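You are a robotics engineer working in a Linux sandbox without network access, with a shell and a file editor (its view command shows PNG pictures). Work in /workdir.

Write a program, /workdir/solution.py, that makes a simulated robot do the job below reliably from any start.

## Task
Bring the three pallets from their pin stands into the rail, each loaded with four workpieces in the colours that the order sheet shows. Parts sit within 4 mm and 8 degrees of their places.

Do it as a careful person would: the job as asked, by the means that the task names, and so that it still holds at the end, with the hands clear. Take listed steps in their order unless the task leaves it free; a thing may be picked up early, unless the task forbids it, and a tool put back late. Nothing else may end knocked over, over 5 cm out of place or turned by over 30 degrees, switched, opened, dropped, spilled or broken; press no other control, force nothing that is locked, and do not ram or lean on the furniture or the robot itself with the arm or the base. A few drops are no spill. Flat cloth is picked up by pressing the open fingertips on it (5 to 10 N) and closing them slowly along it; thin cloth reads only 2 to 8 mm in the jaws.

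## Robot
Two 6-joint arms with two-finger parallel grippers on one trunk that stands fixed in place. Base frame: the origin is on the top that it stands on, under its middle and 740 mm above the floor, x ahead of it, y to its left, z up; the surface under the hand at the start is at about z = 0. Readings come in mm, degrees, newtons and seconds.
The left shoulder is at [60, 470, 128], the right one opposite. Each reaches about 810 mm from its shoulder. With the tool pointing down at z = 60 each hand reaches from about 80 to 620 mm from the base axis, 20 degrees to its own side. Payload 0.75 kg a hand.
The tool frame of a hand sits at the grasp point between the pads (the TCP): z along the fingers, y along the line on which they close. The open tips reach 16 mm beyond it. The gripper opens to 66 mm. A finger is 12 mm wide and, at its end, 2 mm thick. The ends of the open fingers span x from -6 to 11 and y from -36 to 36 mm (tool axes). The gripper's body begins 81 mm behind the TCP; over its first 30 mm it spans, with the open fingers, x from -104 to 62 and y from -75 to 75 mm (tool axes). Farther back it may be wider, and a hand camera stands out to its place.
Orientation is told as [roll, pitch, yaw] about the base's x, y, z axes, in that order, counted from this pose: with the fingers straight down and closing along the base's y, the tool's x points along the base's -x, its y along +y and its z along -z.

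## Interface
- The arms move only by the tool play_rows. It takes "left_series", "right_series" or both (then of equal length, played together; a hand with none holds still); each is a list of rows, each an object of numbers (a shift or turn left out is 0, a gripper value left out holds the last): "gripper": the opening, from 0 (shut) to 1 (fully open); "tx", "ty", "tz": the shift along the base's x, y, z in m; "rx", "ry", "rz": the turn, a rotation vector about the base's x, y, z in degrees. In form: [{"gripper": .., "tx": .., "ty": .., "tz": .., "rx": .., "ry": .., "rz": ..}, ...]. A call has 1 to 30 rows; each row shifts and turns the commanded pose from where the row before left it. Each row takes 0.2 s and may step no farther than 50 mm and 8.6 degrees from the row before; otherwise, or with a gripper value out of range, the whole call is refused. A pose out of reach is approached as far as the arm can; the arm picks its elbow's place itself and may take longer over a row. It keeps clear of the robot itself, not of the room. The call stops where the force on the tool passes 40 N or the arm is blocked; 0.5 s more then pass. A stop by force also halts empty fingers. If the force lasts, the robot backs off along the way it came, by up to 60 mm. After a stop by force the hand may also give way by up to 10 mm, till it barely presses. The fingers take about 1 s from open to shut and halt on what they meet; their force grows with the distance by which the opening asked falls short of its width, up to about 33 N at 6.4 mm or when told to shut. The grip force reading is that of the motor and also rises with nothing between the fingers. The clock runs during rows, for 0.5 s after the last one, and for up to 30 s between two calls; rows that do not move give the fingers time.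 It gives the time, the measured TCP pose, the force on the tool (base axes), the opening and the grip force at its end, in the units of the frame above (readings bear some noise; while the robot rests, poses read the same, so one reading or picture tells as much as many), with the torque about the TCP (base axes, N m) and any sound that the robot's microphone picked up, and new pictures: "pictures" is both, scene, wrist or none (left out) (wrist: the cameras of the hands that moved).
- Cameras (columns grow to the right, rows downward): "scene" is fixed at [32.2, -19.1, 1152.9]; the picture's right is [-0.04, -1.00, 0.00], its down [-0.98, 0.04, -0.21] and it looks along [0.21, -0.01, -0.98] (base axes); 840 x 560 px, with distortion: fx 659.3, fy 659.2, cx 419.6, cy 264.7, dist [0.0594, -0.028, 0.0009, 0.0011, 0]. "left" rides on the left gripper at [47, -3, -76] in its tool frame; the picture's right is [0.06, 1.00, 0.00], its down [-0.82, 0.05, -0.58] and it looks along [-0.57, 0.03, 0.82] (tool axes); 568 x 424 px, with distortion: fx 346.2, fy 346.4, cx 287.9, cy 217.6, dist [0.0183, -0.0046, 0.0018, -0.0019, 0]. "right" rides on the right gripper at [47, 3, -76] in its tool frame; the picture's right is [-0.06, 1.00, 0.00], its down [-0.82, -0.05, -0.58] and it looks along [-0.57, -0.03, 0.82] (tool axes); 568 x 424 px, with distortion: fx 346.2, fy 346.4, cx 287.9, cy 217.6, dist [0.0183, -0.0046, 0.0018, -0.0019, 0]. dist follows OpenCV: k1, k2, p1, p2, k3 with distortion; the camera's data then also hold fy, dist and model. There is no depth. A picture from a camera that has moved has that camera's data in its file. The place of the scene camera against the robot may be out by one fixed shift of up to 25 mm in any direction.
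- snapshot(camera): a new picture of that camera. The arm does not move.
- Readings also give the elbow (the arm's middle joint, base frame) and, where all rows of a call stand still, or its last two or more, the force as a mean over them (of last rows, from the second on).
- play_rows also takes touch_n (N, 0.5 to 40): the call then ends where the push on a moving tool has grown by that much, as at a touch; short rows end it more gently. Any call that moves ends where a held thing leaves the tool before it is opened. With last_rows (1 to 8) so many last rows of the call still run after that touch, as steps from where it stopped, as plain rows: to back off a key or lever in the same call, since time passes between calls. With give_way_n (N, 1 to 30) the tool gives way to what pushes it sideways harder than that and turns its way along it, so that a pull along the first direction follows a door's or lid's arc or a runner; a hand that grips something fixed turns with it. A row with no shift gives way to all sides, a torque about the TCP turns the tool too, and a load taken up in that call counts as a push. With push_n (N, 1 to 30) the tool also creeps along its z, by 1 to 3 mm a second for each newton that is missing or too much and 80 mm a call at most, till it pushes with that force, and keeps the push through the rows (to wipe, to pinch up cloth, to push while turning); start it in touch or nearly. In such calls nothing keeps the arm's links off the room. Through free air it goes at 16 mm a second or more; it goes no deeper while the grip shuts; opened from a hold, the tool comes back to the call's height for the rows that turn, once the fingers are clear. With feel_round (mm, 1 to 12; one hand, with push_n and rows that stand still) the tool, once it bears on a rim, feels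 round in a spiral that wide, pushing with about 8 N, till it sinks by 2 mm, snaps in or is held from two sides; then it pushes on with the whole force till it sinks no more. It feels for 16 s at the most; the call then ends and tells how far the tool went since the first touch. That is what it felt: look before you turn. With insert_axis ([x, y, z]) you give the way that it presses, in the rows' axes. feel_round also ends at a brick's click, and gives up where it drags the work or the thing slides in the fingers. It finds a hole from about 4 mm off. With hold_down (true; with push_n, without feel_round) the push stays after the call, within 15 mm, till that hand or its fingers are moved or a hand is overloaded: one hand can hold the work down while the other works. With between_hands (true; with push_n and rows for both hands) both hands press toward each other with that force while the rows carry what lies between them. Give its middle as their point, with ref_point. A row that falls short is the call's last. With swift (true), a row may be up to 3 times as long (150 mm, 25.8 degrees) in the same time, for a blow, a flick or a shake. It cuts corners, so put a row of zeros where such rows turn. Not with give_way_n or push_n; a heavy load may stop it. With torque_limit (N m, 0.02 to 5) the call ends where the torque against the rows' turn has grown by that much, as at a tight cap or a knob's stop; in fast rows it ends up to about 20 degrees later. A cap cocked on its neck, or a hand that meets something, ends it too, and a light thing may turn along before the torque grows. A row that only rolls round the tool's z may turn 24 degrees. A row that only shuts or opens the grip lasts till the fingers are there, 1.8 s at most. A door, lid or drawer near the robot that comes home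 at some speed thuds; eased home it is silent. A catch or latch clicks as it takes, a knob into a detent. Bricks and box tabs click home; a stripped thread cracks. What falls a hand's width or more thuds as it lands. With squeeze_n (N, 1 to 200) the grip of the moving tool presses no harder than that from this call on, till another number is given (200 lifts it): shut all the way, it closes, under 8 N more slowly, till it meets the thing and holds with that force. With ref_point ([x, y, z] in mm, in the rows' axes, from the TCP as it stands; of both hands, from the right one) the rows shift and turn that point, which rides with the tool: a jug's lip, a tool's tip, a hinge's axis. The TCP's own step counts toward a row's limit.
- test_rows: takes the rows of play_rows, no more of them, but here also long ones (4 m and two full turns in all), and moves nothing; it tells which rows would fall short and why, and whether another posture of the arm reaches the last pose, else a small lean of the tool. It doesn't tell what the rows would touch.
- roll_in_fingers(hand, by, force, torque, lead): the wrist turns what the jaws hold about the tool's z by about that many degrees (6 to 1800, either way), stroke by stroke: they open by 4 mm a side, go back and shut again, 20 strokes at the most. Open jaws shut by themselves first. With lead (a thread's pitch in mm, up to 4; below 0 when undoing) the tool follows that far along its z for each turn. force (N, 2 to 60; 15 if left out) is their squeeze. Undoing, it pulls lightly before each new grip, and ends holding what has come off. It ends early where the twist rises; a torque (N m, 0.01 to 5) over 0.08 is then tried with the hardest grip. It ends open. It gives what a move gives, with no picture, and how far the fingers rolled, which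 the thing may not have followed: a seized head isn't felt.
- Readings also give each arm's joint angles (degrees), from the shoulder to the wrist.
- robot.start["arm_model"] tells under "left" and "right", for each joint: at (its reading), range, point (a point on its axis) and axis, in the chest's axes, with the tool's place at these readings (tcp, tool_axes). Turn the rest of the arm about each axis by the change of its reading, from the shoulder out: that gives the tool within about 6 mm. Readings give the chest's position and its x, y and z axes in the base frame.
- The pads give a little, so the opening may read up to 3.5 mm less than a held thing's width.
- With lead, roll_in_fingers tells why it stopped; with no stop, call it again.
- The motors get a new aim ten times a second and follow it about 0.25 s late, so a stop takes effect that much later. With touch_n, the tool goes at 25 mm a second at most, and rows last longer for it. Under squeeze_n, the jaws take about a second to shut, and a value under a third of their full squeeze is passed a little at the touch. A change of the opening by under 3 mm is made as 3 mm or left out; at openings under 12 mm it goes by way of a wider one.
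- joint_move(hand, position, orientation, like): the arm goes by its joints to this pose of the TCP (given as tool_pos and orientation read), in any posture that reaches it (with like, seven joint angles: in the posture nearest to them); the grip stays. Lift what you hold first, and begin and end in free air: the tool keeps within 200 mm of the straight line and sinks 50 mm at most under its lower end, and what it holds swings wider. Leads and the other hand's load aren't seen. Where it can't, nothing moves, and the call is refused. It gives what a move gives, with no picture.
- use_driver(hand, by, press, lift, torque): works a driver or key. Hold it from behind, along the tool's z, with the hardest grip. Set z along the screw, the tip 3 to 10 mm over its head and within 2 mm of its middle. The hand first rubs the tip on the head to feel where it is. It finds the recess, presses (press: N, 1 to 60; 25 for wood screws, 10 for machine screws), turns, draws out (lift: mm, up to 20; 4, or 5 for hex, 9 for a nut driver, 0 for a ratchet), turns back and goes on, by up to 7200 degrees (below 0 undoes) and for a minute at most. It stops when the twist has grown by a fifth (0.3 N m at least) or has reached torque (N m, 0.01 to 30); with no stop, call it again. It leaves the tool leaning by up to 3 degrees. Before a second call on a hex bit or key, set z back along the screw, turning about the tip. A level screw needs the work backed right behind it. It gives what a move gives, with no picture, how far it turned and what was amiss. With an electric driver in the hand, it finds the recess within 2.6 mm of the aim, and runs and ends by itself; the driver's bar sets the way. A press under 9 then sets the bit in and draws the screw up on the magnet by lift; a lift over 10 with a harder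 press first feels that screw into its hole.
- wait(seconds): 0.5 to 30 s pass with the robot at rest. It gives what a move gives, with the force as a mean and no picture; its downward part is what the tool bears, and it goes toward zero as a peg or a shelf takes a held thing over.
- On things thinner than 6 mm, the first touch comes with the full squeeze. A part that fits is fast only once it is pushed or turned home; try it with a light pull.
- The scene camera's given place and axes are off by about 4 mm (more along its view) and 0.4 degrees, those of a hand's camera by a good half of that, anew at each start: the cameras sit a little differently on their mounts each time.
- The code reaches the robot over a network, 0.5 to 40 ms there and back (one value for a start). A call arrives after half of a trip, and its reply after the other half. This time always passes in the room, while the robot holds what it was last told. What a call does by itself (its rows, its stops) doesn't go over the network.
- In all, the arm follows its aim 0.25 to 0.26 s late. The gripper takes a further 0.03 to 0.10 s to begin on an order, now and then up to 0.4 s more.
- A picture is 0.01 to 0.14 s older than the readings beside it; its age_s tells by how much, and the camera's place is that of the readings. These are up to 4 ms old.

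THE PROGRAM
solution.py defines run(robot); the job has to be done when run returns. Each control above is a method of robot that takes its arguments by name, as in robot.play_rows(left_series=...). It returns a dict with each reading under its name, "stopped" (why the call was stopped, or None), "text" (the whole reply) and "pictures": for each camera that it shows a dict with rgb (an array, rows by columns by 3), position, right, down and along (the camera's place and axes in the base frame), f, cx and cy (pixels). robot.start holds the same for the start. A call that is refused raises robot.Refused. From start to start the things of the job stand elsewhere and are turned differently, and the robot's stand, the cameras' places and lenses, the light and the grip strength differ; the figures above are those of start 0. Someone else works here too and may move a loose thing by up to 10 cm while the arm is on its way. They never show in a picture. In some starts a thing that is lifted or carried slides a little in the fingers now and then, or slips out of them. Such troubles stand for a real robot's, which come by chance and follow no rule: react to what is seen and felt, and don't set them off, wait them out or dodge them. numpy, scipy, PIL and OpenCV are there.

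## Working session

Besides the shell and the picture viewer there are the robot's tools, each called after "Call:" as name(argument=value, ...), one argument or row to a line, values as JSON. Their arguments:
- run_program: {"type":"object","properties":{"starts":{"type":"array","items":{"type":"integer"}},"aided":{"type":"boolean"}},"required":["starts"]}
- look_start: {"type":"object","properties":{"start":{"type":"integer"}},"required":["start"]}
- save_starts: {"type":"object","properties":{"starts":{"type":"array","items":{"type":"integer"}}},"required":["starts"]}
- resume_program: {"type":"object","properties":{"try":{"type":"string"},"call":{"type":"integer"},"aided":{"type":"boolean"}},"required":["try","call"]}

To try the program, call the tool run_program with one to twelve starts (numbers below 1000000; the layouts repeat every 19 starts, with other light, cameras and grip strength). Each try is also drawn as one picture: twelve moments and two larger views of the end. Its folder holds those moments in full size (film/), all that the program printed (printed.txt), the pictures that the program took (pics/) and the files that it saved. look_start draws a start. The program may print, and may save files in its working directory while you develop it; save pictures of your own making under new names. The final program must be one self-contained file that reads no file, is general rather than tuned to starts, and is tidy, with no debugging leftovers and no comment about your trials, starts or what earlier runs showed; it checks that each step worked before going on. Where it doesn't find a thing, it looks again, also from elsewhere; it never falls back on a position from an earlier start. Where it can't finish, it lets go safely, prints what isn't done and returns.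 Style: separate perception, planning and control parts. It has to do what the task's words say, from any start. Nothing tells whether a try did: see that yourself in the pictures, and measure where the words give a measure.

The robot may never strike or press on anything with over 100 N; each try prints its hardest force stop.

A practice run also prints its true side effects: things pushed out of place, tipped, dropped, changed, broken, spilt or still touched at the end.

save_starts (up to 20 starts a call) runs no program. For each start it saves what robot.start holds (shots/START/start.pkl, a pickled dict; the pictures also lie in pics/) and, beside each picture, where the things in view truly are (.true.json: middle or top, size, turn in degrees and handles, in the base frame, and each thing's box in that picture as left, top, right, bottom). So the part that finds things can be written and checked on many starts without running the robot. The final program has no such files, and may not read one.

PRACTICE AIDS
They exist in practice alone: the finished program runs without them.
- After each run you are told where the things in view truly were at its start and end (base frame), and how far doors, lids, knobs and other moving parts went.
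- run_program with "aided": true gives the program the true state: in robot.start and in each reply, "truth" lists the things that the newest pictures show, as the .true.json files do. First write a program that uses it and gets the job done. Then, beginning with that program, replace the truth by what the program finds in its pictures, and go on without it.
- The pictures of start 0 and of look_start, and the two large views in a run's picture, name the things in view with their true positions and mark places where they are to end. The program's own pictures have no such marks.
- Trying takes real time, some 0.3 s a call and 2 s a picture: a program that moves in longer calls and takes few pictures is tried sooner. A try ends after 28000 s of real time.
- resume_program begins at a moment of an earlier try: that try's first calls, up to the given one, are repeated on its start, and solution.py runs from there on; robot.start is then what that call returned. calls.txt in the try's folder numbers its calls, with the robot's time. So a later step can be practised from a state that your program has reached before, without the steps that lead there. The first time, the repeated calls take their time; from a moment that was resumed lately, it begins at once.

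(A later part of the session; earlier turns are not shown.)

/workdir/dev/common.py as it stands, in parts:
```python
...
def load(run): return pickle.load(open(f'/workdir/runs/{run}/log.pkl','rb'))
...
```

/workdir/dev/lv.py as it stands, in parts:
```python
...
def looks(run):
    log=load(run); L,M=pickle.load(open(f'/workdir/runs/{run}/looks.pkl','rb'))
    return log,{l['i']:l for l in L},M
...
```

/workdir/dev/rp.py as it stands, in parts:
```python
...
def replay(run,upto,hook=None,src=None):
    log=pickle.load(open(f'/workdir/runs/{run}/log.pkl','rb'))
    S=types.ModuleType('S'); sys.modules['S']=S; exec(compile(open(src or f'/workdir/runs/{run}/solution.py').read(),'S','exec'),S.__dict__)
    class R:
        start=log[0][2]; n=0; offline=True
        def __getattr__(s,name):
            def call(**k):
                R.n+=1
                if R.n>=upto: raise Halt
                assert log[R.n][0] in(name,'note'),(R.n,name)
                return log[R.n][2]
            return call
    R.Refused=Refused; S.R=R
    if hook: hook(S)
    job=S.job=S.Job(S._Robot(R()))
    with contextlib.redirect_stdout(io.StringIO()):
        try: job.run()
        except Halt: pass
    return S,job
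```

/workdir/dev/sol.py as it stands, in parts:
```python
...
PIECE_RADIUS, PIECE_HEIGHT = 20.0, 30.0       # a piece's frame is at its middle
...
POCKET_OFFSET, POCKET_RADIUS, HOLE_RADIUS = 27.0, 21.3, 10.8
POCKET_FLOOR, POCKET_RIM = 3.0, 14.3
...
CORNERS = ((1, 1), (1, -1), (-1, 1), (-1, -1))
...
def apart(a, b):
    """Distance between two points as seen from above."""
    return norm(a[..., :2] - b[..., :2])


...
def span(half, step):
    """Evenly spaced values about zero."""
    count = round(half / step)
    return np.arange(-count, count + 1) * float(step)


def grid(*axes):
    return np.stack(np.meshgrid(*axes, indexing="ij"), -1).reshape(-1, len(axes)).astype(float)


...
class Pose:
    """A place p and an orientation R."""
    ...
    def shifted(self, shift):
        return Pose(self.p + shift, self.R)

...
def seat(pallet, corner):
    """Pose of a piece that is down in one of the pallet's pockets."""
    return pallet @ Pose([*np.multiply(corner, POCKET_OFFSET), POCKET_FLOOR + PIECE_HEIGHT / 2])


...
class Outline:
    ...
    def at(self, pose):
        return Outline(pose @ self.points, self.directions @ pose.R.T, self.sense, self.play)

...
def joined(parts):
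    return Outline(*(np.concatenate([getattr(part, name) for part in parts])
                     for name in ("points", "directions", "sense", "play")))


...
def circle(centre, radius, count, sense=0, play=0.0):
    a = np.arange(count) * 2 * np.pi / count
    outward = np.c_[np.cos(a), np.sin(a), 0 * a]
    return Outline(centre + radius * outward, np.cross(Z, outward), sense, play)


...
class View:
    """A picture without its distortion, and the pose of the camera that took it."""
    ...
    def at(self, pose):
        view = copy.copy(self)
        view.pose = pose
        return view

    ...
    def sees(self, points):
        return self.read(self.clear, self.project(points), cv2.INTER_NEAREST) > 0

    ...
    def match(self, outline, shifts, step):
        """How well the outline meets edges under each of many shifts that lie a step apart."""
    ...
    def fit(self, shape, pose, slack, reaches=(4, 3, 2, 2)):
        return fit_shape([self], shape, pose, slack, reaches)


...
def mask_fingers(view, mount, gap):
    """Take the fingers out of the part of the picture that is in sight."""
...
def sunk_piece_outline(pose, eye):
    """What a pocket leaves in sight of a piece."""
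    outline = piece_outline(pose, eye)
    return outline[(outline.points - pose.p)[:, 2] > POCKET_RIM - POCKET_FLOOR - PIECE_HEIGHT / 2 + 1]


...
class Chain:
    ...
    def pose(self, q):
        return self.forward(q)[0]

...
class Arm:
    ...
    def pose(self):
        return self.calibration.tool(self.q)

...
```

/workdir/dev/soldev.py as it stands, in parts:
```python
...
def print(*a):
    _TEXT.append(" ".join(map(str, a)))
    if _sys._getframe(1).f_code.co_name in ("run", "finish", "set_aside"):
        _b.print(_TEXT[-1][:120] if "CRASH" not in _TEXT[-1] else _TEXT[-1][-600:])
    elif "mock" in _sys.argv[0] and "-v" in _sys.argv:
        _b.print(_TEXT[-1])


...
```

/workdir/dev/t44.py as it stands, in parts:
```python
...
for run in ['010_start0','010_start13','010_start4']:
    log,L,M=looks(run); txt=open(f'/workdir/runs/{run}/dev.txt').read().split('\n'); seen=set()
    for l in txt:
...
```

```bash
cd /workdir; grep -vE "mv |look |cal |grip " runs/018_start43/dev.txt | cut -c1-190 | head -150; head -20 runs/018_start32/dev.txt | cut -c1-200
```

```text
[2 t5] SWING right -110 [ -394.4 -1065.7  1314.3]
[7 t20] SURVEY cpu 2.7 rail [ 249.6   66.0    3.0] sheet [ 498.1   73.9    5.1] order rbrsbssbsrbr done 0
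      loose pallet [ 399.2  224.4   54.2] yaw 0 tilt 1 
      loose pallet [ 399.0   64.6   54.2] yaw 0 tilt 1 
      loose pallet [399.2 -95.5  54.3] yaw -0 tilt 0 
      loose red [ 209.2 -415.9   18.1] yaw 0 tilt 0 shade 0.65
      loose black [ 262.3 -332.0   17.1] yaw 0 tilt 0 shade 0.15
      loose black [ 278.0 -400.5   17.3] yaw 0 tilt 0 shade 0.15
      loose silver [ 255.9  492.7   18.4] yaw 0 tilt 0 shade 1.23
      loose black [ 283.5  427.8   19.0] yaw 0 tilt 0 shade 0.23
      loose black [ 312.0  364.0   18.3] yaw 0 tilt 0 shade 0.23
      loose red [ 377.2  396.1   16.0] yaw 0 tilt 0 shade 0.68
      loose red [ 346.9  454.8   20.4] yaw 0 tilt 0 shade 0.69
      loose silver [ 319.5  520.6   18.2] yaw 0 tilt 0 shade 0.98
[7 t20] MOVE left pallet [ 399.2  224.4   54.2] -> the left bay
[7 t20] MOVE left pallet [ 399.2  224.4   54.2] -> the left bay
[9 t29]    bay [ 257.6  200.1    3.0] expected [ 249.6  190.0    3.0]
[15 t47]    bay [ 257.6  189.9    3.0] expected [ 249.6  190.0    3.0]
[17 t50]    settle_pallet locate_pallet [ 399.6  227.4   54.9] yaw -0.0 tilt 0.1 sup 0.71 seen 1.00 cpu 0.1
[17 t50]   miss inf pallet [ 399.6  227.4   54.9]
[25 t64]    held_thing measure_load [  2.1   0.1  44.4] yaw 0.1 tilt 179.7 sup 0.72 seen 0.44 cpu 0.2
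[36 t78]    held_thing measure_load [  2.2   0.1  44.2] yaw 0.1 tilt 179.7 sup 0.69 seen 0.44 cpu 0.2
[40 t85]    settle_pallet locate_pallet [ 248.9  191.0    3.3] yaw 0.3 tilt 0.1 sup 0.71 seen 1.00 cpu 0.1
[40 t85]   miss 1.41 pallet [ 248.9  191.0    3.3]
[40 t85] MOVE left pallet [ 399.0   64.6   54.2] -> the middle bay
[42 t88]    bay [ 256.6   67.3    3.0] expected [ 249.6   66.0    3.0]
[44 t92]    settle_pallet locate_pallet [ 399.5   66.6   54.5] yaw -0.1 tilt 0.0 sup 0.73 seen 1.00 cpu 0.1
[44 t92]   miss inf pallet [ 399.5   66.6   54.5]
[54 t108]    held_thing measure_load [  3.8   0.1  41.8] yaw -0.1 tilt 179.7 sup 0.68 seen 0.43 cpu 0.2
[65 t122]    held_thing measure_load [  4.0   0.2  41.7] yaw -0.1 tilt 179.5 sup 0.70 seen 0.43 cpu 0.2
[69 t128]    settle_pallet locate_pallet [ 249.9   67.5    3.0] yaw -0.2 tilt 0.1 sup 0.74 seen 1.00 cpu 0.1
[69 t128]   miss 1.01 pallet [ 249.9   67.5    3.0]
[69 t128] MOVE right pallet [399.2 -95.5  54.3] -> the right bay
[72 t140]    bay [257.6 -43.8   3.0] expected [249.6 -58.0   3.0]
[78 t158]    bay [258.6 -56.6   3.0] expected [249.6 -58.0   3.0]
[80 t162]    settle_pallet locate_pallet [399.3 -95.5  53.8] yaw -0.0 tilt 0.2 sup 0.76 seen 1.00 cpu 0.1
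[80 t162]   miss inf pallet [399.3 -95.5  53.8]
[88 t175]    held_thing measure_load [  1.5   0.2  41.3] yaw -0.7 tilt 178.1 sup 0.75 seen 0.43 cpu 0.2
[96 t186]    held_thing measure_load [  1.6   0.3  41.2] yaw -0.8 tilt 178.0 sup 0.76 seen 0.43 cpu 0.2
[100 t192]    settle_pallet locate_pallet [249.6 -57.2   3.2] yaw 0.1 tilt 0.1 sup 0.78 seen 1.00 cpu 0.1
[100 t192]   miss 0.84 pallet [249.6 -57.2   3.2]
[100 t192] MOVE right red [ 209.2 -415.9   18.1] -> the front right pocket of the right bay
[103 t198]    fit locate_piece [ 208.7 -417.9   20.2] yaw 0.0 tilt 0.4 sup 0.95 seen 1.00 cpu 0.0
[103 t198]    colour red 0.70
[103 t198]   miss inf red [ 208.7 -417.9   20.2]
[111 t212]    held_thing measure_load [  1.8   0.1  18.2] yaw 44.8 tilt 178.9 sup 0.90 seen 0.71 cpu 0.1
[111 t212]    settle_pallet measure_pocket [249.7 -57.7   3.0] yaw 0.1 tilt 0.0 sup 0.75 seen 0.73 cpu 0.0
[121 t226]    fit locate_piece [223.5 -84.2  22.1] yaw 0.0 tilt 0.1 sup 0.97 seen 1.00 cpu 0.0
[121 t226]    colour red 0.67
[121 t226]   miss 0.00 red [223.5 -84.2  22.1]
[121 t226] MOVE right black [ 262.3 -332.0   17.1] -> the front left pocket of the right bay
[124 t233]    fit locate_piece [ 261.6 -333.3   18.4] yaw -0.0 tilt 0.1 sup 0.88 seen 1.00 cpu 0.0
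[124 t233]    colour black 0.15
[124 t233]   miss inf black [ 261.6 -333.3   18.4]
[132 t248]    held_thing measure_load [  2.1   0.2  16.0] yaw -44.9 tilt 178.7 sup 0.75 seen 0.69 cpu 0.1
[132 t248]    settle_pallet measure_pocket [250.1 -57.4   2.7] yaw 0.1 tilt 0.1 sup 0.88 seen 0.77 cpu 0.0
[143 t263]    fit locate_piece [222.1 -31.2  22.1] yaw -0.0 tilt 0.1 sup 0.88 seen 1.00 cpu 0.0
[143 t263]    colour black 0.16
[143 t263]   miss 0.00 black [222.1 -31.2  22.1]
[143 t263] MOVE right black [ 278.0 -400.5   17.3] -> the front right pocket of the middle bay
[146 t270]    fit locate_piece [ 277.1 -401.9   19.1] yaw 0.0 tilt 0.2 sup 0.87 seen 1.00 cpu 0.0
[146 t270]    colour black 0.18
[146 t270]   miss inf black [ 277.1 -401.9   19.1]
[155 t288]    held_thing measure_load [  3.1   0.2  17.5] yaw 45.2 tilt 179.0 sup 0.90 seen 0.73 cpu 0.1
[155 t288]    settle_pallet measure_pocket [ 251.1   66.9    3.0] yaw -0.4 tilt 0.0 sup 0.72 seen 0.74 cpu 0.0
[168 t306]    fit locate_piece [ 224.5   39.4   22.4] yaw 0.0 tilt 0.1 sup 0.87 seen 1.00 cpu 0.0
[168 t306]    colour black 0.15
[168 t306]   miss 0.00 black [ 224.5   39.4   22.4]
[168 t306] MOVE left silver [ 255.9  492.7   18.4] -> the front right pocket of the left bay
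[174 t319]    fit locate_piece [ 254.9  492.7   19.1] yaw 0.0 tilt 0.2 sup 0.87 seen 1.00 cpu 0.0
[174 t319]    colour silver 0.90
[174 t319]   miss inf silver [ 254.9  492.7   19.1]
[182 t333]    held_thing measure_load [  2.6   0.1  15.6] yaw 45.1 tilt 178.4 sup 0.90 seen 0.71 cpu 0.1
[182 t333]    settle_pallet measure_pocket [ 248.7  190.0    3.1] yaw 0.3 tilt 0.1 sup 0.76 seen 0.76 cpu 0.0
[193 t348]    fit locate_piece [ 222.0  163.8   19.9] yaw 0.0 tilt 0.1 sup 0.71 seen 1.00 cpu 0.0
[193 t348]    colour silver 0.67
[193 t348]   miss 0.00 silver [ 222.0  163.8   19.9]
[193 t348] MOVE left red [ 346.9  454.8   20.4] -> the front left pocket of the left bay
[196 t355]    fit locate_piece [ 346.7  458.0   21.1] yaw -0.0 tilt 0.2 sup 0.95 seen 1.00 cpu 0.0
[196 t355]    colour red 0.69
[196 t355]   miss inf red [ 346.7  458.0   21.1]
[204 t370]    held_thing measure_load [  2.2   0.1  18.3] yaw -44.6 tilt 178.7 sup 0.95 seen 0.70 cpu 0.1
[204 t370]    settle_pallet measure_pocket [ 248.8  190.6    2.9] yaw 0.2 tilt 0.0 sup 0.83 seen 0.82 cpu 0.0
[214 t385]    fit locate_piece [ 222.0  216.0   22.2] yaw -0.0 tilt 0.1 sup 0.96 seen 1.00 cpu 0.0
[214 t385]    colour red 0.69
[214 t385]   miss 0.00 red [ 222.0  216.0   22.2]
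[214 t385] MOVE left black [ 283.5  427.8   19.0] -> the back right pocket of the left bay
[217 t390]    fit locate_piece [ 283.0  429.3   19.5] yaw 0.0 tilt 0.3 sup 0.88 seen 1.00 cpu 0.0
[217 t390]    colour black 0.16
[217 t390]   miss inf black [ 283.0  429.3   19.5]
[224 t403]    held_thing measure_load [ 2.6 -0.1 16.9] yaw -45.1 tilt 178.4 sup 0.81 seen 0.69 cpu 0.1
[224 t403]    settle_pallet measure_pocket [ 248.8  190.4    3.3] yaw 0.6 tilt 0.0 sup 0.90 seen 0.42 cpu 0.0
[236 t420]    fit locate_piece [ 275.6  165.2   22.8] yaw -0.0 tilt 0.1 sup 0.71 seen 1.00 cpu 0.0
[236 t420]    colour black 0.18
[236 t420]   miss 0.00 black [ 275.6  165.2   22.8]
[236 t420] MOVE left red [ 377.2  396.1   16.0] -> the back left pocket of the left bay
[239 t428]    fit locate_piece [ 375.0  392.7   20.7] yaw 0.0 tilt 0.3 sup 0.95 seen 1.00 cpu 0.0
[239 t428]    colour red 0.65
[239 t428]   miss inf red [ 375.0  392.7   20.7]
[246 t440]    held_thing measure_load [ 1.3 -0.0 16.8] yaw 45.1 tilt 179.9 sup 0.95 seen 0.69 cpu 0.1
[246 t440]    settle_pallet measure_pocket [ 248.7  190.1    3.6] yaw 0.2 tilt 0.0 sup 0.86 seen 0.54 cpu 0.0
[258 t457]    fit locate_piece [ 274.6  215.8   23.4] yaw 0.0 tilt 0.1 sup 0.81 seen 1.00 cpu 0.0
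[258 t457]    colour red 0.66
[258 t457]   miss 0.00 red [ 274.6  215.8   23.4]
[258 t457] MOVE left silver [ 319.5  520.6   18.2] -> the front left pocket of the middle bay
[261 t465]    fit locate_piece [ 319.3  521.4   18.9] yaw -0.0 tilt 0.1 sup 0.84 seen 1.00 cpu 0.0
[261 t465]    colour silver 0.62
[261 t465]   miss inf silver [ 319.3  521.4   18.9]
[268 t480]    held_thing measure_load [  3.6   0.0  16.6] yaw -44.9 tilt 178.6 sup 0.71 seen 0.70 cpu 0.1
[268 t480]    settle_pallet measure_pocket [ 251.5   69.1    2.9] yaw -0.3 tilt 0.0 sup 0.82 seen 0.84 cpu 0.0
[277 t493]    fit locate_piece [ 225.5   97.3   19.4] yaw 0.0 tilt 0.1 sup 0.79 seen 1.00 cpu 0.0
[277 t493]    colour silver 0.58
[277 t493]   miss 0.00 silver [ 225.5   97.3   19.4]
[277 t493] MOVE left black [ 312.0  364.0   18.3] -> the back left pocket of the middle bay
[280 t501]    fit locate_piece [ 310.8  364.9   19.5] yaw 0.0 tilt 0.0 sup 0.87 seen 1.00 cpu 0.0
[280 t501]    colour black 0.21
[280 t501]   miss inf black [ 310.8  364.9   19.5]
[287 t514]    held_thing measure_load [  3.6   0.1  16.9] yaw 45.0 tilt 178.9 sup 0.92 seen 0.72 cpu 0.1
[287 t514]    settle_pallet measure_pocket [ 251.3   68.8    3.2] yaw -0.7 tilt 0.1 sup 0.88 seen 0.31 cpu 0.0
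[298 t531]    fit locate_piece [ 277.8   94.8   23.1] yaw 0.0 tilt 0.0 sup 0.75 seen 1.00 cpu 0.0
[298 t531]    colour black 0.18
[298 t531]   miss 0.00 black [ 277.8   94.8   23.1]
[300 t537] SWING right -110 [ -394.4 -1065.7  1314.3]
[305 t552] SURVEY cpu 2.9 rail [ 249.6   66.0    3.0] sheet [ 498.4   74.2    4.8] order rbrsbssbsrbr done 11
      loose pallet [ 248.7  190.1    3.6] yaw 0 tilt 0 
      loose red [ 193.2 -347.1   18.2] yaw -0 tilt 0 shade 0.64
[305 t552] MOVE left pallet [ 248.7  190.1    3.6] -> the left bay
[305 t552] MOVE left pallet [ 248.7  190.1    3.6] -> the left bay
[307 t560]    settle_pallet locate_pallet [ 248.4  190.3    3.7] yaw 0.2 tilt 0.5 sup 0.72 seen 1.00 cpu 0.1
[307 t560]   miss 1.41 pallet [ 248.4  190.3    3.7]
[307 t560] MOVE right red [ 193.2 -347.1   18.2] -> the back right pocket of the right bay
[311 t569]    fit locate_piece [ 193.0 -348.3   20.1] yaw -0.0 tilt 0.2 sup 0.96 seen 1.00 cpu 0.0
[311 t569]    colour red 0.67
[312 t569]    self-near [ 150.3 -336.9   53.2] yaw -15 tilt 132
[315 t574]    fit locate_piece [ 191.5 -345.5   19.9] yaw -0.0 tilt 0.3 sup 0.98 seen 1.00 cpu 0.0
[315 t574]   GROOVE 0.003 [ 191.5 -345.5   19.9] tilt 180 view 111
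[315 t574]   GROOVE 0.143 [ 191.5 -345.5   19.9] tilt 0 view 69
[319 t580]    fit locate_piece [ 193.1 -348.4   20.4] yaw -0.0 tilt 0.1 sup 0.94 seen 1.00 cpu 0.0
[319 t580]    colour red 0.66
[319 t580]   miss inf red [ 193.1 -348.4   20.4]
[328 t595]    held_thing measure_load [  4.2   0.3  17.8] yaw -45.0 tilt 178.3 sup 0.89 seen 0.73 cpu 0.1
[328 t595]    settle_pallet measure_pocket [250.1 -57.7   3.1] yaw 0.1 tilt 0.0 sup 0.95 seen 0.31 cpu 0.0
[340 t612]    fit locate_piece [277.0 -84.2  22.3] yaw -0.0 tilt 0.1 sup 0.96 seen 1.00 cpu 0.0
[340 t612]    colour red 0.70
[340 t612]   miss 0.00 red [277.0 -84.2  22.3]
[342 t619] SWING right -110 [ -394.4 -1065.7  1314.3]
[347 t633] SURVEY cpu 3.3 rail [ 249.6   66.0    3.0] sheet [ 498.3   74.2    4.8] order rbrsbssbsrbr done 13
      loose silver [277.1 -30.7  21.0] yaw 0 tilt 0 shade 0.44
[347 t633] MOVE right silver [277.1 -30.7  21.0] -> the back left pocket of the right bay
[347 t633] MOVE right silver [277.1 -30.7  21.0] -> the back left pocket of the right bay
[1 t2]    mv survey l [ 300.0  500.0  300.0] left [-0.7  1.3  1.8] rot 0.8 gap 65.9 
[2 t5]    mv survey r [ 300.0 -590.0  260.0] left [ 0.4 -1.3 -1.9] rot 0.6 gap 65.9 
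[2 t5] SWING left -110 [  30.6  546.5  909.7]
[4 t12]    mv swing_to l [   4.6  234.0  298.2] left [ 0.0 -0.2 -0.5] rot 0.3 gap 65.9 F [1.5, 4.2, -4.2]
Taking a fresh look: the left hand cannot follow that way
[7 t20]    mv survey l [ 300.0  500.0  300.0] left [-0.5 -3.0 -0.3] rot 0.2 gap 65.9 
[8 t21]    mv survey r [ 300.0 -590.0  260.0] left [-0.5  0.3 -0.9] rot 0.6 gap 65.9 
[8 t21] SWING left -120 [  30.6  546.5  909.7]
[10 t29]    mv swing_to l [-31.7 245.2 300.3] left [ 1.6 -1.3 -0.5] rot 0.3 gap 65.9 F [3.2, 4.0, -6.3]
Taking a fresh look: the left hand cannot follow that way
[13 t36]    mv survey l [ 300.0  500.0  300.0] left [-0.0  2.4 -1.0] rot 0.5 gap 65.9 
[14 t38]    mv survey r [ 300.0 -590.0  260.0] left [-1.3  0.2  4.5] rot 0.8 gap 65.9 
[14 t38] SWING left -110 [  30.6  546.5  909.7]
[16 t45]    mv swing_to l [   3.9  235.0  301.0] left [ 1.4  0.2 -0.2] rot 0.2 gap 65.9 F [1.5, 4.7, -5.0]
Taking a fresh look: the left hand cannot follow that way
[19 t53]    mv survey l [ 300.0  500.0  300.0] left [ 0.7  0.0  0.1] rot 0.6 gap 65.9 
[20 t54]    mv survey r [ 300.0 -590.0  260.0] left [ 1.3  0.5  0.2] rot 0.4 gap 65.9 
[20 t54] SWING left -120 [  30.6  546.5  909.7]
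[22 t61]    mv swing_to l [-33.7 247.8 299.9] left [ 0.2  0.6 -0.5] rot 0.2 gap 65.9 F [1.5, 2.8, -2.4]
Taking a fresh look: the left hand cannot follow that way
```

View /workdir/runs/018_start43/film.png

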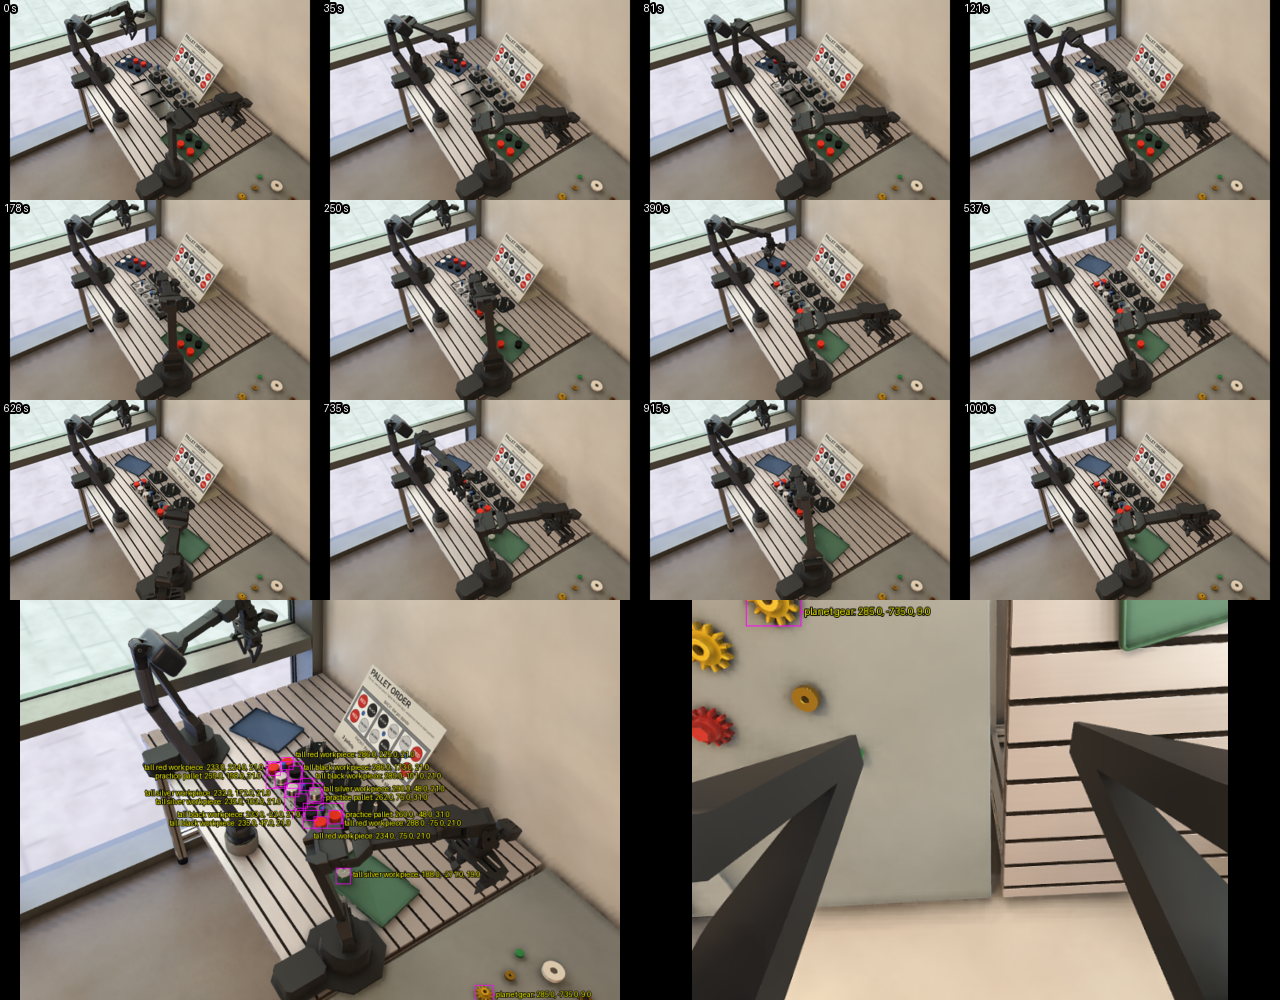

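```bash
cd /workdir; grep -vE "mv |cal |grip " runs/018_start43/dev.txt | cut -c1-190 | awk '/t633/{f=1} f' | head -120; cd dev; python - <<'E'
import pickle
from sol import *
L=pickle.load(open('/workdir/runs/018_start32/log.pkl','rb'))
for l in L[:8]: print(l[0], l[2].get('left_joint angles'), l[2].get('left_tool_pos'), l[2].get('left_orientation'))
print(L[0][2]['arm_model']['left']['range'])
E
```

```text
[347 t633] SURVEY cpu 3.3 rail [ 249.6   66.0    3.0] sheet [ 498.3   74.2    4.8] order rbrsbssbsrbr done 13
      loose silver [277.1 -30.7  21.0] yaw 0 tilt 0 shade 0.44
[347 t633] MOVE right silver [277.1 -30.7  21.0] -> the back left pocket of the right bay
[347 t633] MOVE right silver [277.1 -30.7  21.0] -> the back left pocket of the right bay
[349 t644]   look examine right cpu 0.1
[349 t644]    fit locate_piece [275.0 -33.0  21.1] yaw 0.1 tilt 0.0 sup 0.60 seen 1.00 cpu 0.0
[349 t644]    colour silver 0.54
[349 t644]   miss 0.00 silver [275.0 -33.0  21.1]
[351 t651] SWING right -110 [ -394.4 -1065.7  1314.3]
[356 t666] SURVEY cpu 3.1 rail [ 249.6   66.0    3.0] sheet [ 498.4   74.2    4.8] order rbrsbssbsrbr done 14
[358 t675]   look search left cpu 0.1
[360 t680]   look search left cpu 0.1
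[362 t683]   look search left cpu 0.1
      cands [ 275.0   38.0   10.0] t3 s0.58; [415.0 -37.0  32.0] t35 s0.45; [ 258.0    0.0   33.0] t83 s0.43; [ 393.0   63.0   21.0] t76 s0.43;
[362 t683]   STRAY silver [ 300.0    0.0    0.0] 3 cpu 7.6 None
[364 t697]   look search left cpu 0.1
[366 t701]   look search left cpu 0.1
[368 t706]   look search left cpu 0.0
      cands [ 251.0  127.0   39.0] t95 s0.41; [ 403.0  170.0   49.0] t40 s0.37; [ 249.0  248.0   54.0] t85 s0.36; [ 397.0  129.0   52.0] t36 s0.29;
[368 t706]   STRAY silver [ 300.0  170.0    0.0] 3 cpu 7.6 None
[371 t722]   look search left cpu 0.1
[374 t730]   look search left cpu 0.1
      cands [190.0 -60.0  30.0] t39 s0.47; [ 197.0   75.0   27.0] t58 s0.41; [ 182.0   66.0   48.0] t54 s0.41; [ 203.0    4.0   49.0] t89 s0.30;
[374 t730]   STRAY silver [ 130.0    0.0    0.0] 2 cpu 3.7 None
[377 t742]   look search left cpu 0.1
[379 t746]   look search left cpu 0.0
[381 t751]   look search left cpu 0.1
      cands [ 180.0  269.0   32.0] t49 s0.45; [ 196.0   88.0   20.0] t58 s0.41; [ 191.0  144.0   56.0] t74 s0.37; [ 187.0  139.0   25.0] t93 s0.34;
[381 t751]   STRAY silver [ 130.0  170.0    0.0] 3 cpu 7.8 None
[383 t766]   look search left cpu 0.1
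[385 t770]   look search left cpu 0.1
      cands [404.0  -5.0  17.0] t79 s0.41; [ 516.0   42.0   39.0] t110 s0.39; [510.0 -48.0  38.0] t70 s0.39; [417.0 -47.0  21.0] t92 s0.38;
[385 t770]   STRAY silver [ 470.0    0.0    0.0] 2 cpu 6.0 None
[388 t787]   look search right cpu 0.1
[390 t792]   look search right cpu 0.0
[392 t796]   look search right cpu 0.1
      cands [ 252.0 -135.0   22.0] t90 s0.48; [ 265.0 -236.0    7.0] t58 s0.40; [ 300.0 -230.0   11.0] t74 s0.39; [ 237.0 -121.0   34.0] t94 s0.38;
[392 t796]   STRAY silver [ 300.0 -170.0    0.0] 3 cpu 8.6 None
[395 t814]   look search left cpu 0.0
[397 t819]   look search left cpu 0.0
[399 t823]   look search left cpu 0.1
      cands [ 392.0  146.0    4.0] t90 s0.52; [ 426.0  114.0   22.0] t80 s0.44; [ 474.0  106.0    4.0] t75 s0.35; [ 374.0  175.0   39.0] t86 s0.34;
[399 t823]   STRAY silver [ 470.0  170.0    0.0] 3 cpu 9.3 None
[402 t844]   look search right cpu 0.1
[404 t848]   look search right cpu 0.0
[406 t853]   look search right cpu 0.1
      cands [ 245.0 -264.0   20.0] t3 s0.80; [ 178.0 -280.0   19.0] t2 s0.74; [ 146.0 -251.0   11.0] t97 s0.43; [ 190.0 -207.0   19.0] t50 s0.40;
[406 t853]   STRAY silver [ 130.0 -170.0    0.0] 3 cpu 9.3 [ 245.0 -263.8   19.9] tilt 0
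[406 t853] MOVE right silver [ 245.0 -263.8   19.9] -> the back right pocket of the middle bay
[406 t853] MOVE right silver [ 245.0 -263.8   19.9] -> the back right pocket of the middle bay
[408 t869]   look examine right cpu 0.0
[408 t869]    fit locate_piece [ 246.5 -264.7   17.4] yaw -0.0 tilt 0.0 sup 0.73 seen 1.00 cpu 0.0
[408 t869]    colour silver 0.52
[411 t876]   look find_top right cpu 0.0
[411 t876]    fit locate_piece [ 254.6 -260.1   20.2] yaw -0.0 tilt 0.0 sup 0.29 seen 1.00 cpu 0.0
[411 t876]   GROOVE 0.005 [ 246.5 -264.7   17.4] tilt 180 view 110
[411 t876]   GROOVE 0.090 [ 246.5 -264.7   17.4] tilt 0 view 70
[414 t883]   look examine right cpu 0.1
[414 t883]    fit locate_piece [ 246.6 -264.7   16.9] yaw -0.0 tilt 0.0 sup 0.77 seen 1.00 cpu 0.0
[414 t883]    colour silver 0.50
[414 t883]   miss inf silver [ 246.6 -264.7   16.9]
[421 t896]   look measure_load right cpu 0.1
[421 t896]    held_thing measure_load [  4.1   0.2  13.6] yaw -45.2 tilt 178.5 sup 0.76 seen 0.70 cpu 0.1
[421 t896]    settle_pallet measure_pocket [ 251.2   67.3    3.0] yaw -0.4 tilt 0.0 sup 0.96 seen 0.41 cpu 0.0
[429 t908] BLOCKED
[432 t913]   look measure_load right cpu 0.1
[432 t913]    held_thing measure_load [  4.1   0.2  13.5] yaw -45.2 tilt 177.5 sup 0.81 seen 0.69 cpu 0.1
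[432 t913]    settle_pallet measure_pocket [ 251.5   67.4    2.8] yaw -0.5 tilt 0.0 sup 0.96 seen 0.41 cpu 0.0
[443 t929]   look examine right cpu 0.1
[443 t929]    fit locate_piece [ 278.5   40.1   21.5] yaw 0.0 tilt 0.0 sup 0.88 seen 1.00 cpu 0.0
[443 t929]    colour silver 0.69
[443 t929]   miss 0.00 silver [ 278.5   40.1   21.5]
[447 t942]   look examine left cpu 0.1
[447 t942]    settle_pallet locate_pallet [ 248.8  190.1    3.7] yaw 0.3 tilt 0.5 sup 0.76 seen 1.00 cpu 0.1
[447 t942]   miss 1.03 pallet [ 248.8  190.1    3.7]
[449 t946]   look examine left cpu 0.1
[449 t946]    settle_pallet locate_pallet [ 250.9   69.2    3.4] yaw -0.7 tilt 0.2 sup 0.75 seen 1.00 cpu 0.1
[449 t946]   miss 3.21 pallet [ 250.9   69.2    3.4]
[464 t967]   look examine left cpu 0.1
[464 t967]    settle_pallet locate_pallet [ 251.2   66.4    3.6] yaw 0.4 tilt 0.1 sup 0.68 seen 1.00 cpu 0.1
[464 t967]   miss 1.86 pallet [ 251.2   66.4    3.6]
[467 t980]   look examine right cpu 0.0
[467 t980]    settle_pallet locate_pallet [250.0 -57.2   3.7] yaw -0.0 tilt 0.1 sup 0.79 seen 0.97 cpu 0.1
[467 t980]   miss 0.81 pallet [250.0 -57.2   3.7]
[468 t986] SWING right -110 [ -394.4 -1065.7  1314.3]
[473 t1000] SURVEY cpu 3.0 rail [ 249.6   66.0    3.0] sheet [ 498.2   73.9    5.1] order rbrsbssbsrbr done 15
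All three pallets are in the rail, loaded as the sheet shows.
real 1072 cpu 108 calls 474 looks 92
start [29.2, -21.7, 0.0, 99.2, 0.0, 103.4, 29.2] [264.4, 355.8, 293.7] [0.5, 0.8, 0.0]
play_rows [-7.3, -20.1, 0.0, 97.1, 0.6, 103.8, -7.2] [300.7, 498.7, 298.2] [-0.6, 0.6, 0.0]
play_rows [-7.3, -20.1, 0.0, 97.0, 0.6, 103.8, -7.2] [301.0, 498.8, 298.6] [-0.6, 0.6, 0.0]
play_rows [102.6, -20.3, 0.0, 97.2, 0.8, 103.7, -7.1] [4.6, 234.4, 298.5] [-0.8, 0.4, -109.8]
play_rows [102.6, -20.3, 0.0, 97.1, 0.8, 103.7, -7.1] [4.6, 234.2, 298.7] [-0.8, 0.4, -109.8]
snapshot None None None
play_rows [-7.7, -20.5, 0.0, 97.0, -0.1, 103.5, -8.0] [300.3, 503.0, 300.2] [0.1, -0.1, -0.2]
play_rows [-7.7, -20.5, 0.0, 97.0, -0.1, 103.5, -8.0] [300.5, 503.0, 300.3] [0.1, -0.1, -0.2]
[[-175.0, 175.0], [-104.0, 70.0], [0.0, 0.0], [2.0, 178.0], [-175.0, 175.0], [-105.0, 126.0], [-175.0, 175.0]]
```

```bash
cd /workdir/dev; python - <<'E'
import pickle
from sol import *
L=pickle.load(open('/workdir/runs/018_start43/log.pkl','rb'))
for l in L[:9]: print(l[0], l[2].get('right_joint angles'), l[2].get('right_tool_pos'), l[2].get('right_orientation'))
print(L[0][2]['arm_model']['right']['axis'],L[0][2]['arm_model']['left']['axis'])
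S=[l[2]['pictures']['scene']['rgb'] for l in L if l[0]=='snapshot']
im=np.vstack([np.hstack([L[0][2]['pictures']['scene']['rgb'],S[0]]),np.hstack([S[2],S[-1]])])
cv2.imwrite('/workdir/tmp/o.png',im[...,::-1])
cv2.imwrite('/workdir/tmp/o2.png',np.hstack([L[349][2]['pictures']['right']['rgb'],L[443][2]['pictures']['right']['rgb']])[...,::-1])
E
```

```text
start [0.1, -3.7, 0.0, 99.4, -0.1, 85.5, 0.1] [394.7, -470.2, 201.8] [-0.1, 1.2, -0.1]
play_rows [0.1, -3.7, 0.0, 99.4, -0.2, 85.5, 0.2] [394.6, -470.4, 201.8] [-0.2, 1.2, -0.1]
play_rows [-26.7, -17.2, 0.0, 102.1, 0.5, 95.1, -26.5] [299.8, -588.4, 259.2] [0.4, -0.3, -0.2]
play_rows [-136.3, -16.9, 0.0, 101.6, 0.6, 95.5, -26.5] [-132.1, -656.5, 260.4] [0.6, -0.2, -109.8]
play_rows [-136.4, -16.9, 0.0, 101.6, 0.6, 95.4, -26.5] [-132.2, -656.6, 260.5] [0.6, -0.2, -109.9]
snapshot None None None
play_rows [-26.5, -16.9, 0.0, 101.5, 0.8, 95.7, -26.4] [300.4, -586.7, 260.6] [0.9, -0.1, -0.1]
play_rows [-26.5, -16.9, 0.0, 101.5, 0.8, 95.7, -26.4] [300.6, -586.8, 260.7] [0.9, -0.1, -0.1]
play_rows [-26.5, -16.8, 0.0, 101.3, 0.8, 95.6, -26.4] [301.6, -587.3, 261.7] [0.7, -0.3, 0.0]
[[0.0, 0.0, 1.0], [-0.0011, 1.0, 0.0], [0.0, 0.0, 0.0], [-0.0011, 1.0, 0.0], [0.9951, 0.0011, -0.099], [-0.0013, 1.0, -0.0021], [-0.0214, -0.0021, -0.9998]] [[0.0, 0.0, -1.0], [0.5764, 0.8172, 0.0], [0.0, 0.0, 0.0], [0.5764, 0.8172, 0.0], [-0.7531, 0.5312, -0.3882], [0.5762, 0.8173, 0.0004], [0.0143, -0.0106, 0.9998]]
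```

View /workdir/tmp/o.png

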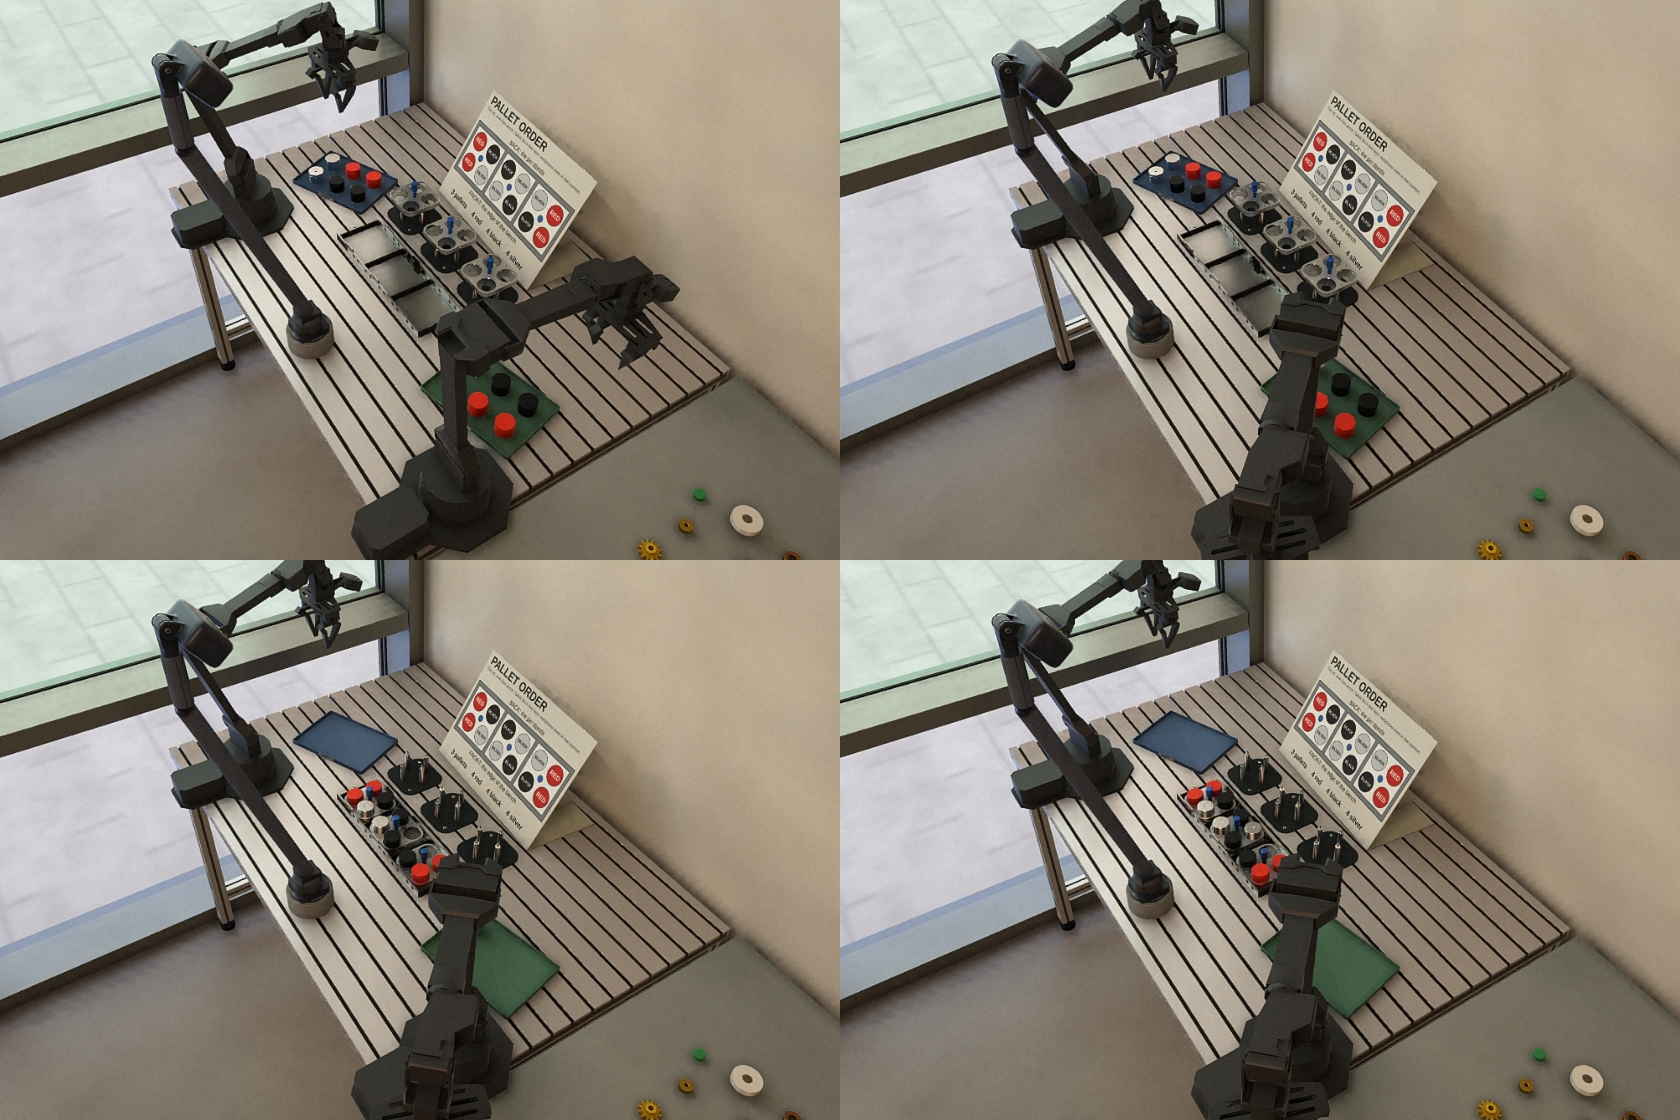

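View /workdir/tmp/o2.png

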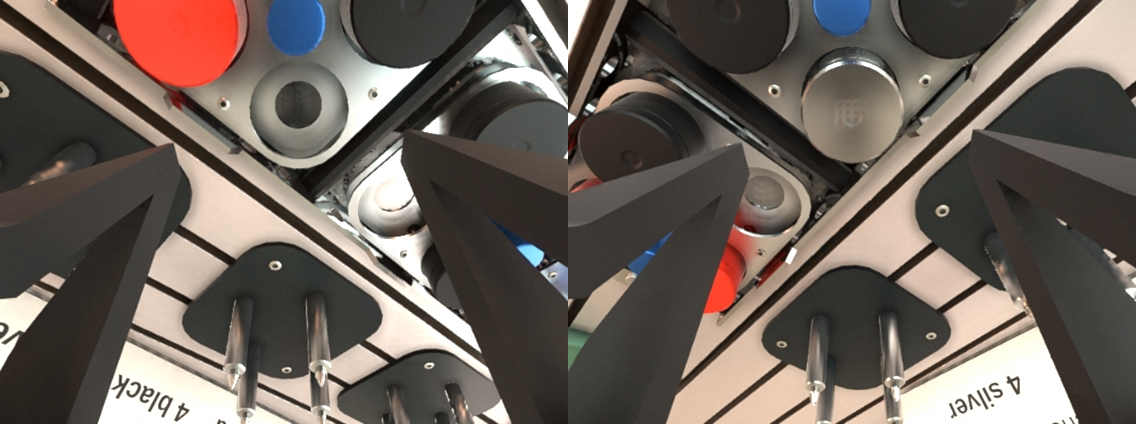

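```bash
cd /workdir/dev; cat > t66.py <<'E'
import pickle,sys,re
from sol import *
np.set_printoptions(precision=2,suppress=True,linewidth=200)
def empty_outline(pose, eye):
    floor=-Z*PIECE_HEIGHT/2
    return joined([circle(floor,HOLE_RADIUS,30),circle(floor+Z*(POCKET_RIM-POCKET_FLOOR),POCKET_RADIUS,40)]).at(pose)
def hole_outline(pose, eye):
    return circle(-Z*PIECE_HEIGHT/2,HOLE_RADIUS,30).at(pose)
R=[]
for run in sys.argv[1:]:
    L=pickle.load(open(f'/workdir/runs/{run}/log.pkl','rb')); LK,_=pickle.load(open(f'/workdir/runs/{run}/looks.pkl','rb'))
    ev=[]
    for l in open(f'/workdir/runs/{run}/dev.txt'):
        m=re.match(r'\[(\d+) t\d+\]\s+miss ([\d.]+) (\w+) \[(.*)\]',l)
        if m and not (run=='018_start43' and m[1]=='349'): ev.append((int(m[1]),m[3],np.array(m[4].split(),float)))
    for k in LK:
        if k['who']!='examine': continue
        now=[e for e in ev if e[0]==k['i'] and e[1]!='pallet']
        if not now and not (run=='018_start43' and k['i']==349): continue
        v=View(L[k['i']][2]['pictures'][k['hand']]).at(Pose(*k['cam'])); mask_fingers(v,Pose(*k['mount']),k['gap'])
        pals={}
        for e in ev:
            if e[0]<=k['i'] and e[1]=='pallet': pals[round(e[2][1]/60)]=e[2]
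        for p in pals.values():
            for c in CORNERS:
                s=seat(Pose(p),c)
                if not v.sees(circle(s.p,22,12).points).all(): continue
                kind=next((e[1] for e in ev if e[0]<=k['i'] and e[1]!='pallet' and apart(e[2],s.p)<9),None)
                main=bool(now) and apart(now[0][2],s.p)<9
                if kind and not main: continue
                shifts = grid(span(14, 1), span(14, 1), [0])
                st=s.shifted(shifts[v.match(sunk_piece_outline(s,v.pose.p)[::2],shifts,1).argmax()])
                f=v.fit(sunk_piece_outline,st,[4,4,2,.3,.3,.3])
                sh=grid(span(5,1),span(5,1),[0])
                e=v.fit(empty_outline,s.shifted(sh[v.match(empty_outline(s,None),sh,1).argmax()]),[3,3,2,.3,.3,.3])
                h=v.fit(hole_outline,e.pose,[.5,.5,.5,.1,.1,.1],(2,2))
                R.append((kind or 'empty',f.support,e.support,h.support,run,k['i']))
for kind in ('empty','silver','black','red'):
    r=np.array([x[1:4] for x in R if x[0]==kind]); print(kind,len(r))
    for j,n in enumerate(('piece','emptyfit','hole')): print('   ',n,np.percentile(r[:,j],[0,5,25,50,75,95,100]))
    print('    piece-empty',np.percentile(r[:,0]-r[:,1],[0,5,25,50,75,95,100]))
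print([x for x in R if x[0]=='empty' and x[1]>.55])
print([x for x in R if x[0]!='empty' and (x[1]-x[2]<.2 or x[3]>.55)])
E
time python t66.py 018_start43 018_start36 014_start9 014_start10 014_start11 009_start1 009_start13 009_start17 009_start2 009_start4 009_start7 009_start8
```

```text
empty 103
    piece [0.22 0.35 0.49 0.53 0.6  0.66 0.69]
    emptyfit [0.21 0.29 0.38 0.51 0.79 0.81 0.94]
    hole [0.1  0.2  0.43 0.57 0.9  0.97 1.  ]
    piece-empty [-0.43 -0.28 -0.18 -0.03  0.14  0.26  0.32]
silver 43
    piece [0.69 0.72 0.77 0.82 0.87 0.9  0.91]
    emptyfit [0.13 0.16 0.26 0.3  0.45 0.5  0.54]
    hole [0.   0.   0.03 0.1  0.2  0.27 0.3 ]
    piece-empty [0.22 0.25 0.39 0.49 0.58 0.69 0.77]
black 44
    piece [0.6  0.66 0.75 0.83 0.87 0.91 0.93]
    emptyfit [0.13 0.17 0.36 0.45 0.53 0.6  0.64]
    hole [0.   0.   0.   0.   0.08 0.2  0.27]
    piece-empty [0.16 0.21 0.29 0.34 0.43 0.7  0.71]
red 44
    piece [0.81 0.87 0.91 0.93 0.96 0.97 0.97]
    emptyfit [0.14 0.15 0.48 0.51 0.53 0.54 0.54]
    hole [0.  0.  0.  0.  0.  0.1 0.2]
    piece-empty [0.34 0.37 0.41 0.42 0.46 0.75 0.81]
[('empty', np.float64(0.5588235294117647), np.float64(0.5), np.float64(0.4), '018_start43', 121), ('empty', np.float64(0.6470588235294118), np.float64(0.8142857142857143), np.float64(0.9333333333333333), '018_start43', 121), ('empty', np.float64(0.6323529411764706), np.float64(0.37142857142857144), np.float64(0.4666666666666667), '018_start43', 143), ('empty', np.float64(0.6323529411764706), np.float64(0.8), np.float64(0.9333333333333333), '018_start43', 193), ('empty', np.float64(0.5882352941176471), np.float64(0.7714285714285715), np.float64(0.9333333333333333), '018_start43', 214), ('empty', np.float64(0.5882352941176471), np.float64(0.9428571428571428), np.float64(1.0), '018_start43',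 349), ('empty', np.float64(0.5882352941176471), np.float64(0.8142857142857143), np.float64(0.9666666666666667), '018_start36', 111), ('empty', np.float64(0.6323529411764706), np.float64(0.7857142857142857), np.float64(0.9666666666666667), '018_start36', 193), ('empty', np.float64(0.5735294117647058), np.float64(0.45714285714285713), np.float64(0.6666666666666666), '018_start36', 258), ('empty', np.float64(0.6176470588235294), np.float64(0.8), np.float64(0.9333333333333333), '014_start9', 144), ('empty', np.float64(0.6323529411764706), np.float64(0.8), np.float64(0.9333333333333333), '014_start9', 163), ('empty', np.float64(0.5882352941176471), np.float64(0.7857142857142857), np.float64(0.9), '014_start9', 280), ('empty', np.float64(0.5735294117647058), np.float64(0.7857142857142857), np.float64(0.9333333333333333), '014_start9', 366), ('empty', np.float64(0.6764705882352942), np.float64(0.7857142857142857), np.float64(0.9), '014_start10', 113), ('empty', np.float64(0.6349206349206349), np.float64(0.7714285714285715), np.float64(0.9333333333333333), '014_start10', 165), ('empty', np.float64(0.6911764705882353), np.float64(0.8), np.float64(0.9333333333333333), '014_start10', 249), ('empty', np.float64(0.6029411764705882), np.float64(0.7857142857142857), np.float64(0.9333333333333333), '014_start11', 125), ('empty', np.float64(0.6617647058823529), np.float64(0.5428571428571428), np.float64(0.5), '014_start11', 144), ('empty', np.float64(0.5882352941176471), np.float64(0.8), np.float64(0.9), '014_start11', 205), ('empty', np.float64(0.6029411764705882), np.float64(0.8), np.float64(0.9333333333333333), '014_start11', 249), ('empty', np.float64(0.5882352941176471), np.float64(0.8142857142857143), np.float64(0.9333333333333333), '014_start11', 268), ('empty', np.float64(0.6176470588235294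), np.float64(0.8), np.float64(0.9666666666666667), '009_start13', 109), ('empty', np.float64(0.6323529411764706), np.float64(0.8142857142857143), np.float64(0.9333333333333333), '009_start17', 112), ('empty', np.float64(0.6617647058823529), np.float64(0.4714285714285714), np.float64(0.4666666666666667), '009_start17', 132), ('empty', np.float64(0.6470588235294118), np.float64(0.8), np.float64(0.9333333333333333), '009_start2', 121), ('empty', np.float64(0.6470588235294118), np.float64(0.8142857142857143), np.float64(0.9333333333333333), '009_start2', 200), ('empty', np.float64(0.6029411764705882), np.float64(0.8), np.float64(0.9), '009_start2', 330), ('empty', np.float64(0.6176470588235294), np.float64(0.7857142857142857), np.float64(0.9), '009_start4', 113), ('empty', np.float64(0.5735294117647058), np.float64(0.8), np.float64(0.9), '009_start4', 196), ('empty', np.float64(0.6176470588235294), np.float64(0.7857142857142857), np.float64(0.9333333333333333), '009_start4', 238), ('empty', np.float64(0.6029411764705882), np.float64(0.8), np.float64(0.9666666666666667), '009_start7', 197), ('empty', np.float64(0.576271186440678), np.float64(0.8), np.float64(0.9666666666666667), '009_start7', 239), ('empty', np.float64(0.6617647058823529), np.float64(0.8), np.float64(0.9666666666666667), '009_start7', 258), ('empty', np.float64(0.6029411764705882), np.float64(0.5), np.float64(0.5), '009_start7', 258), ('empty', np.float64(0.6617647058823529), np.float64(0.7857142857142857), np.float64(0.9), '009_start8', 109), ('empty', np.float64(0.5882352941176471), np.float64(0.8285714285714286), np.float64(0.9333333333333333), '009_start8', 156), ('empty', np.float64(0.5882352941176471), np.float64(0.3142857142857143), np.float64(0.5333333333333333), '009_start8', 156), ('empty', np.float64(0.6176470588235294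), np.float64(0.7857142857142857), np.float64(0.9333333333333333), '009_start8', 223), ('empty', np.float64(0.6176470588235294), np.float64(0.32857142857142857), np.float64(0.2), '009_start8', 223), ('empty', np.float64(0.6617647058823529), np.float64(0.7857142857142857), np.float64(0.9), '009_start8', 311)]
[('black', np.float64(0.6617647058823529), np.float64(0.5), np.float64(0.16666666666666666), '009_start2', 162), ('black', np.float64(0.7352941176470589), np.float64(0.5428571428571428), np.float64(0.06666666666666667), '009_start2', 218)]
real	0m7.728s
user	0m7.417s
sys	0m0.552s
```

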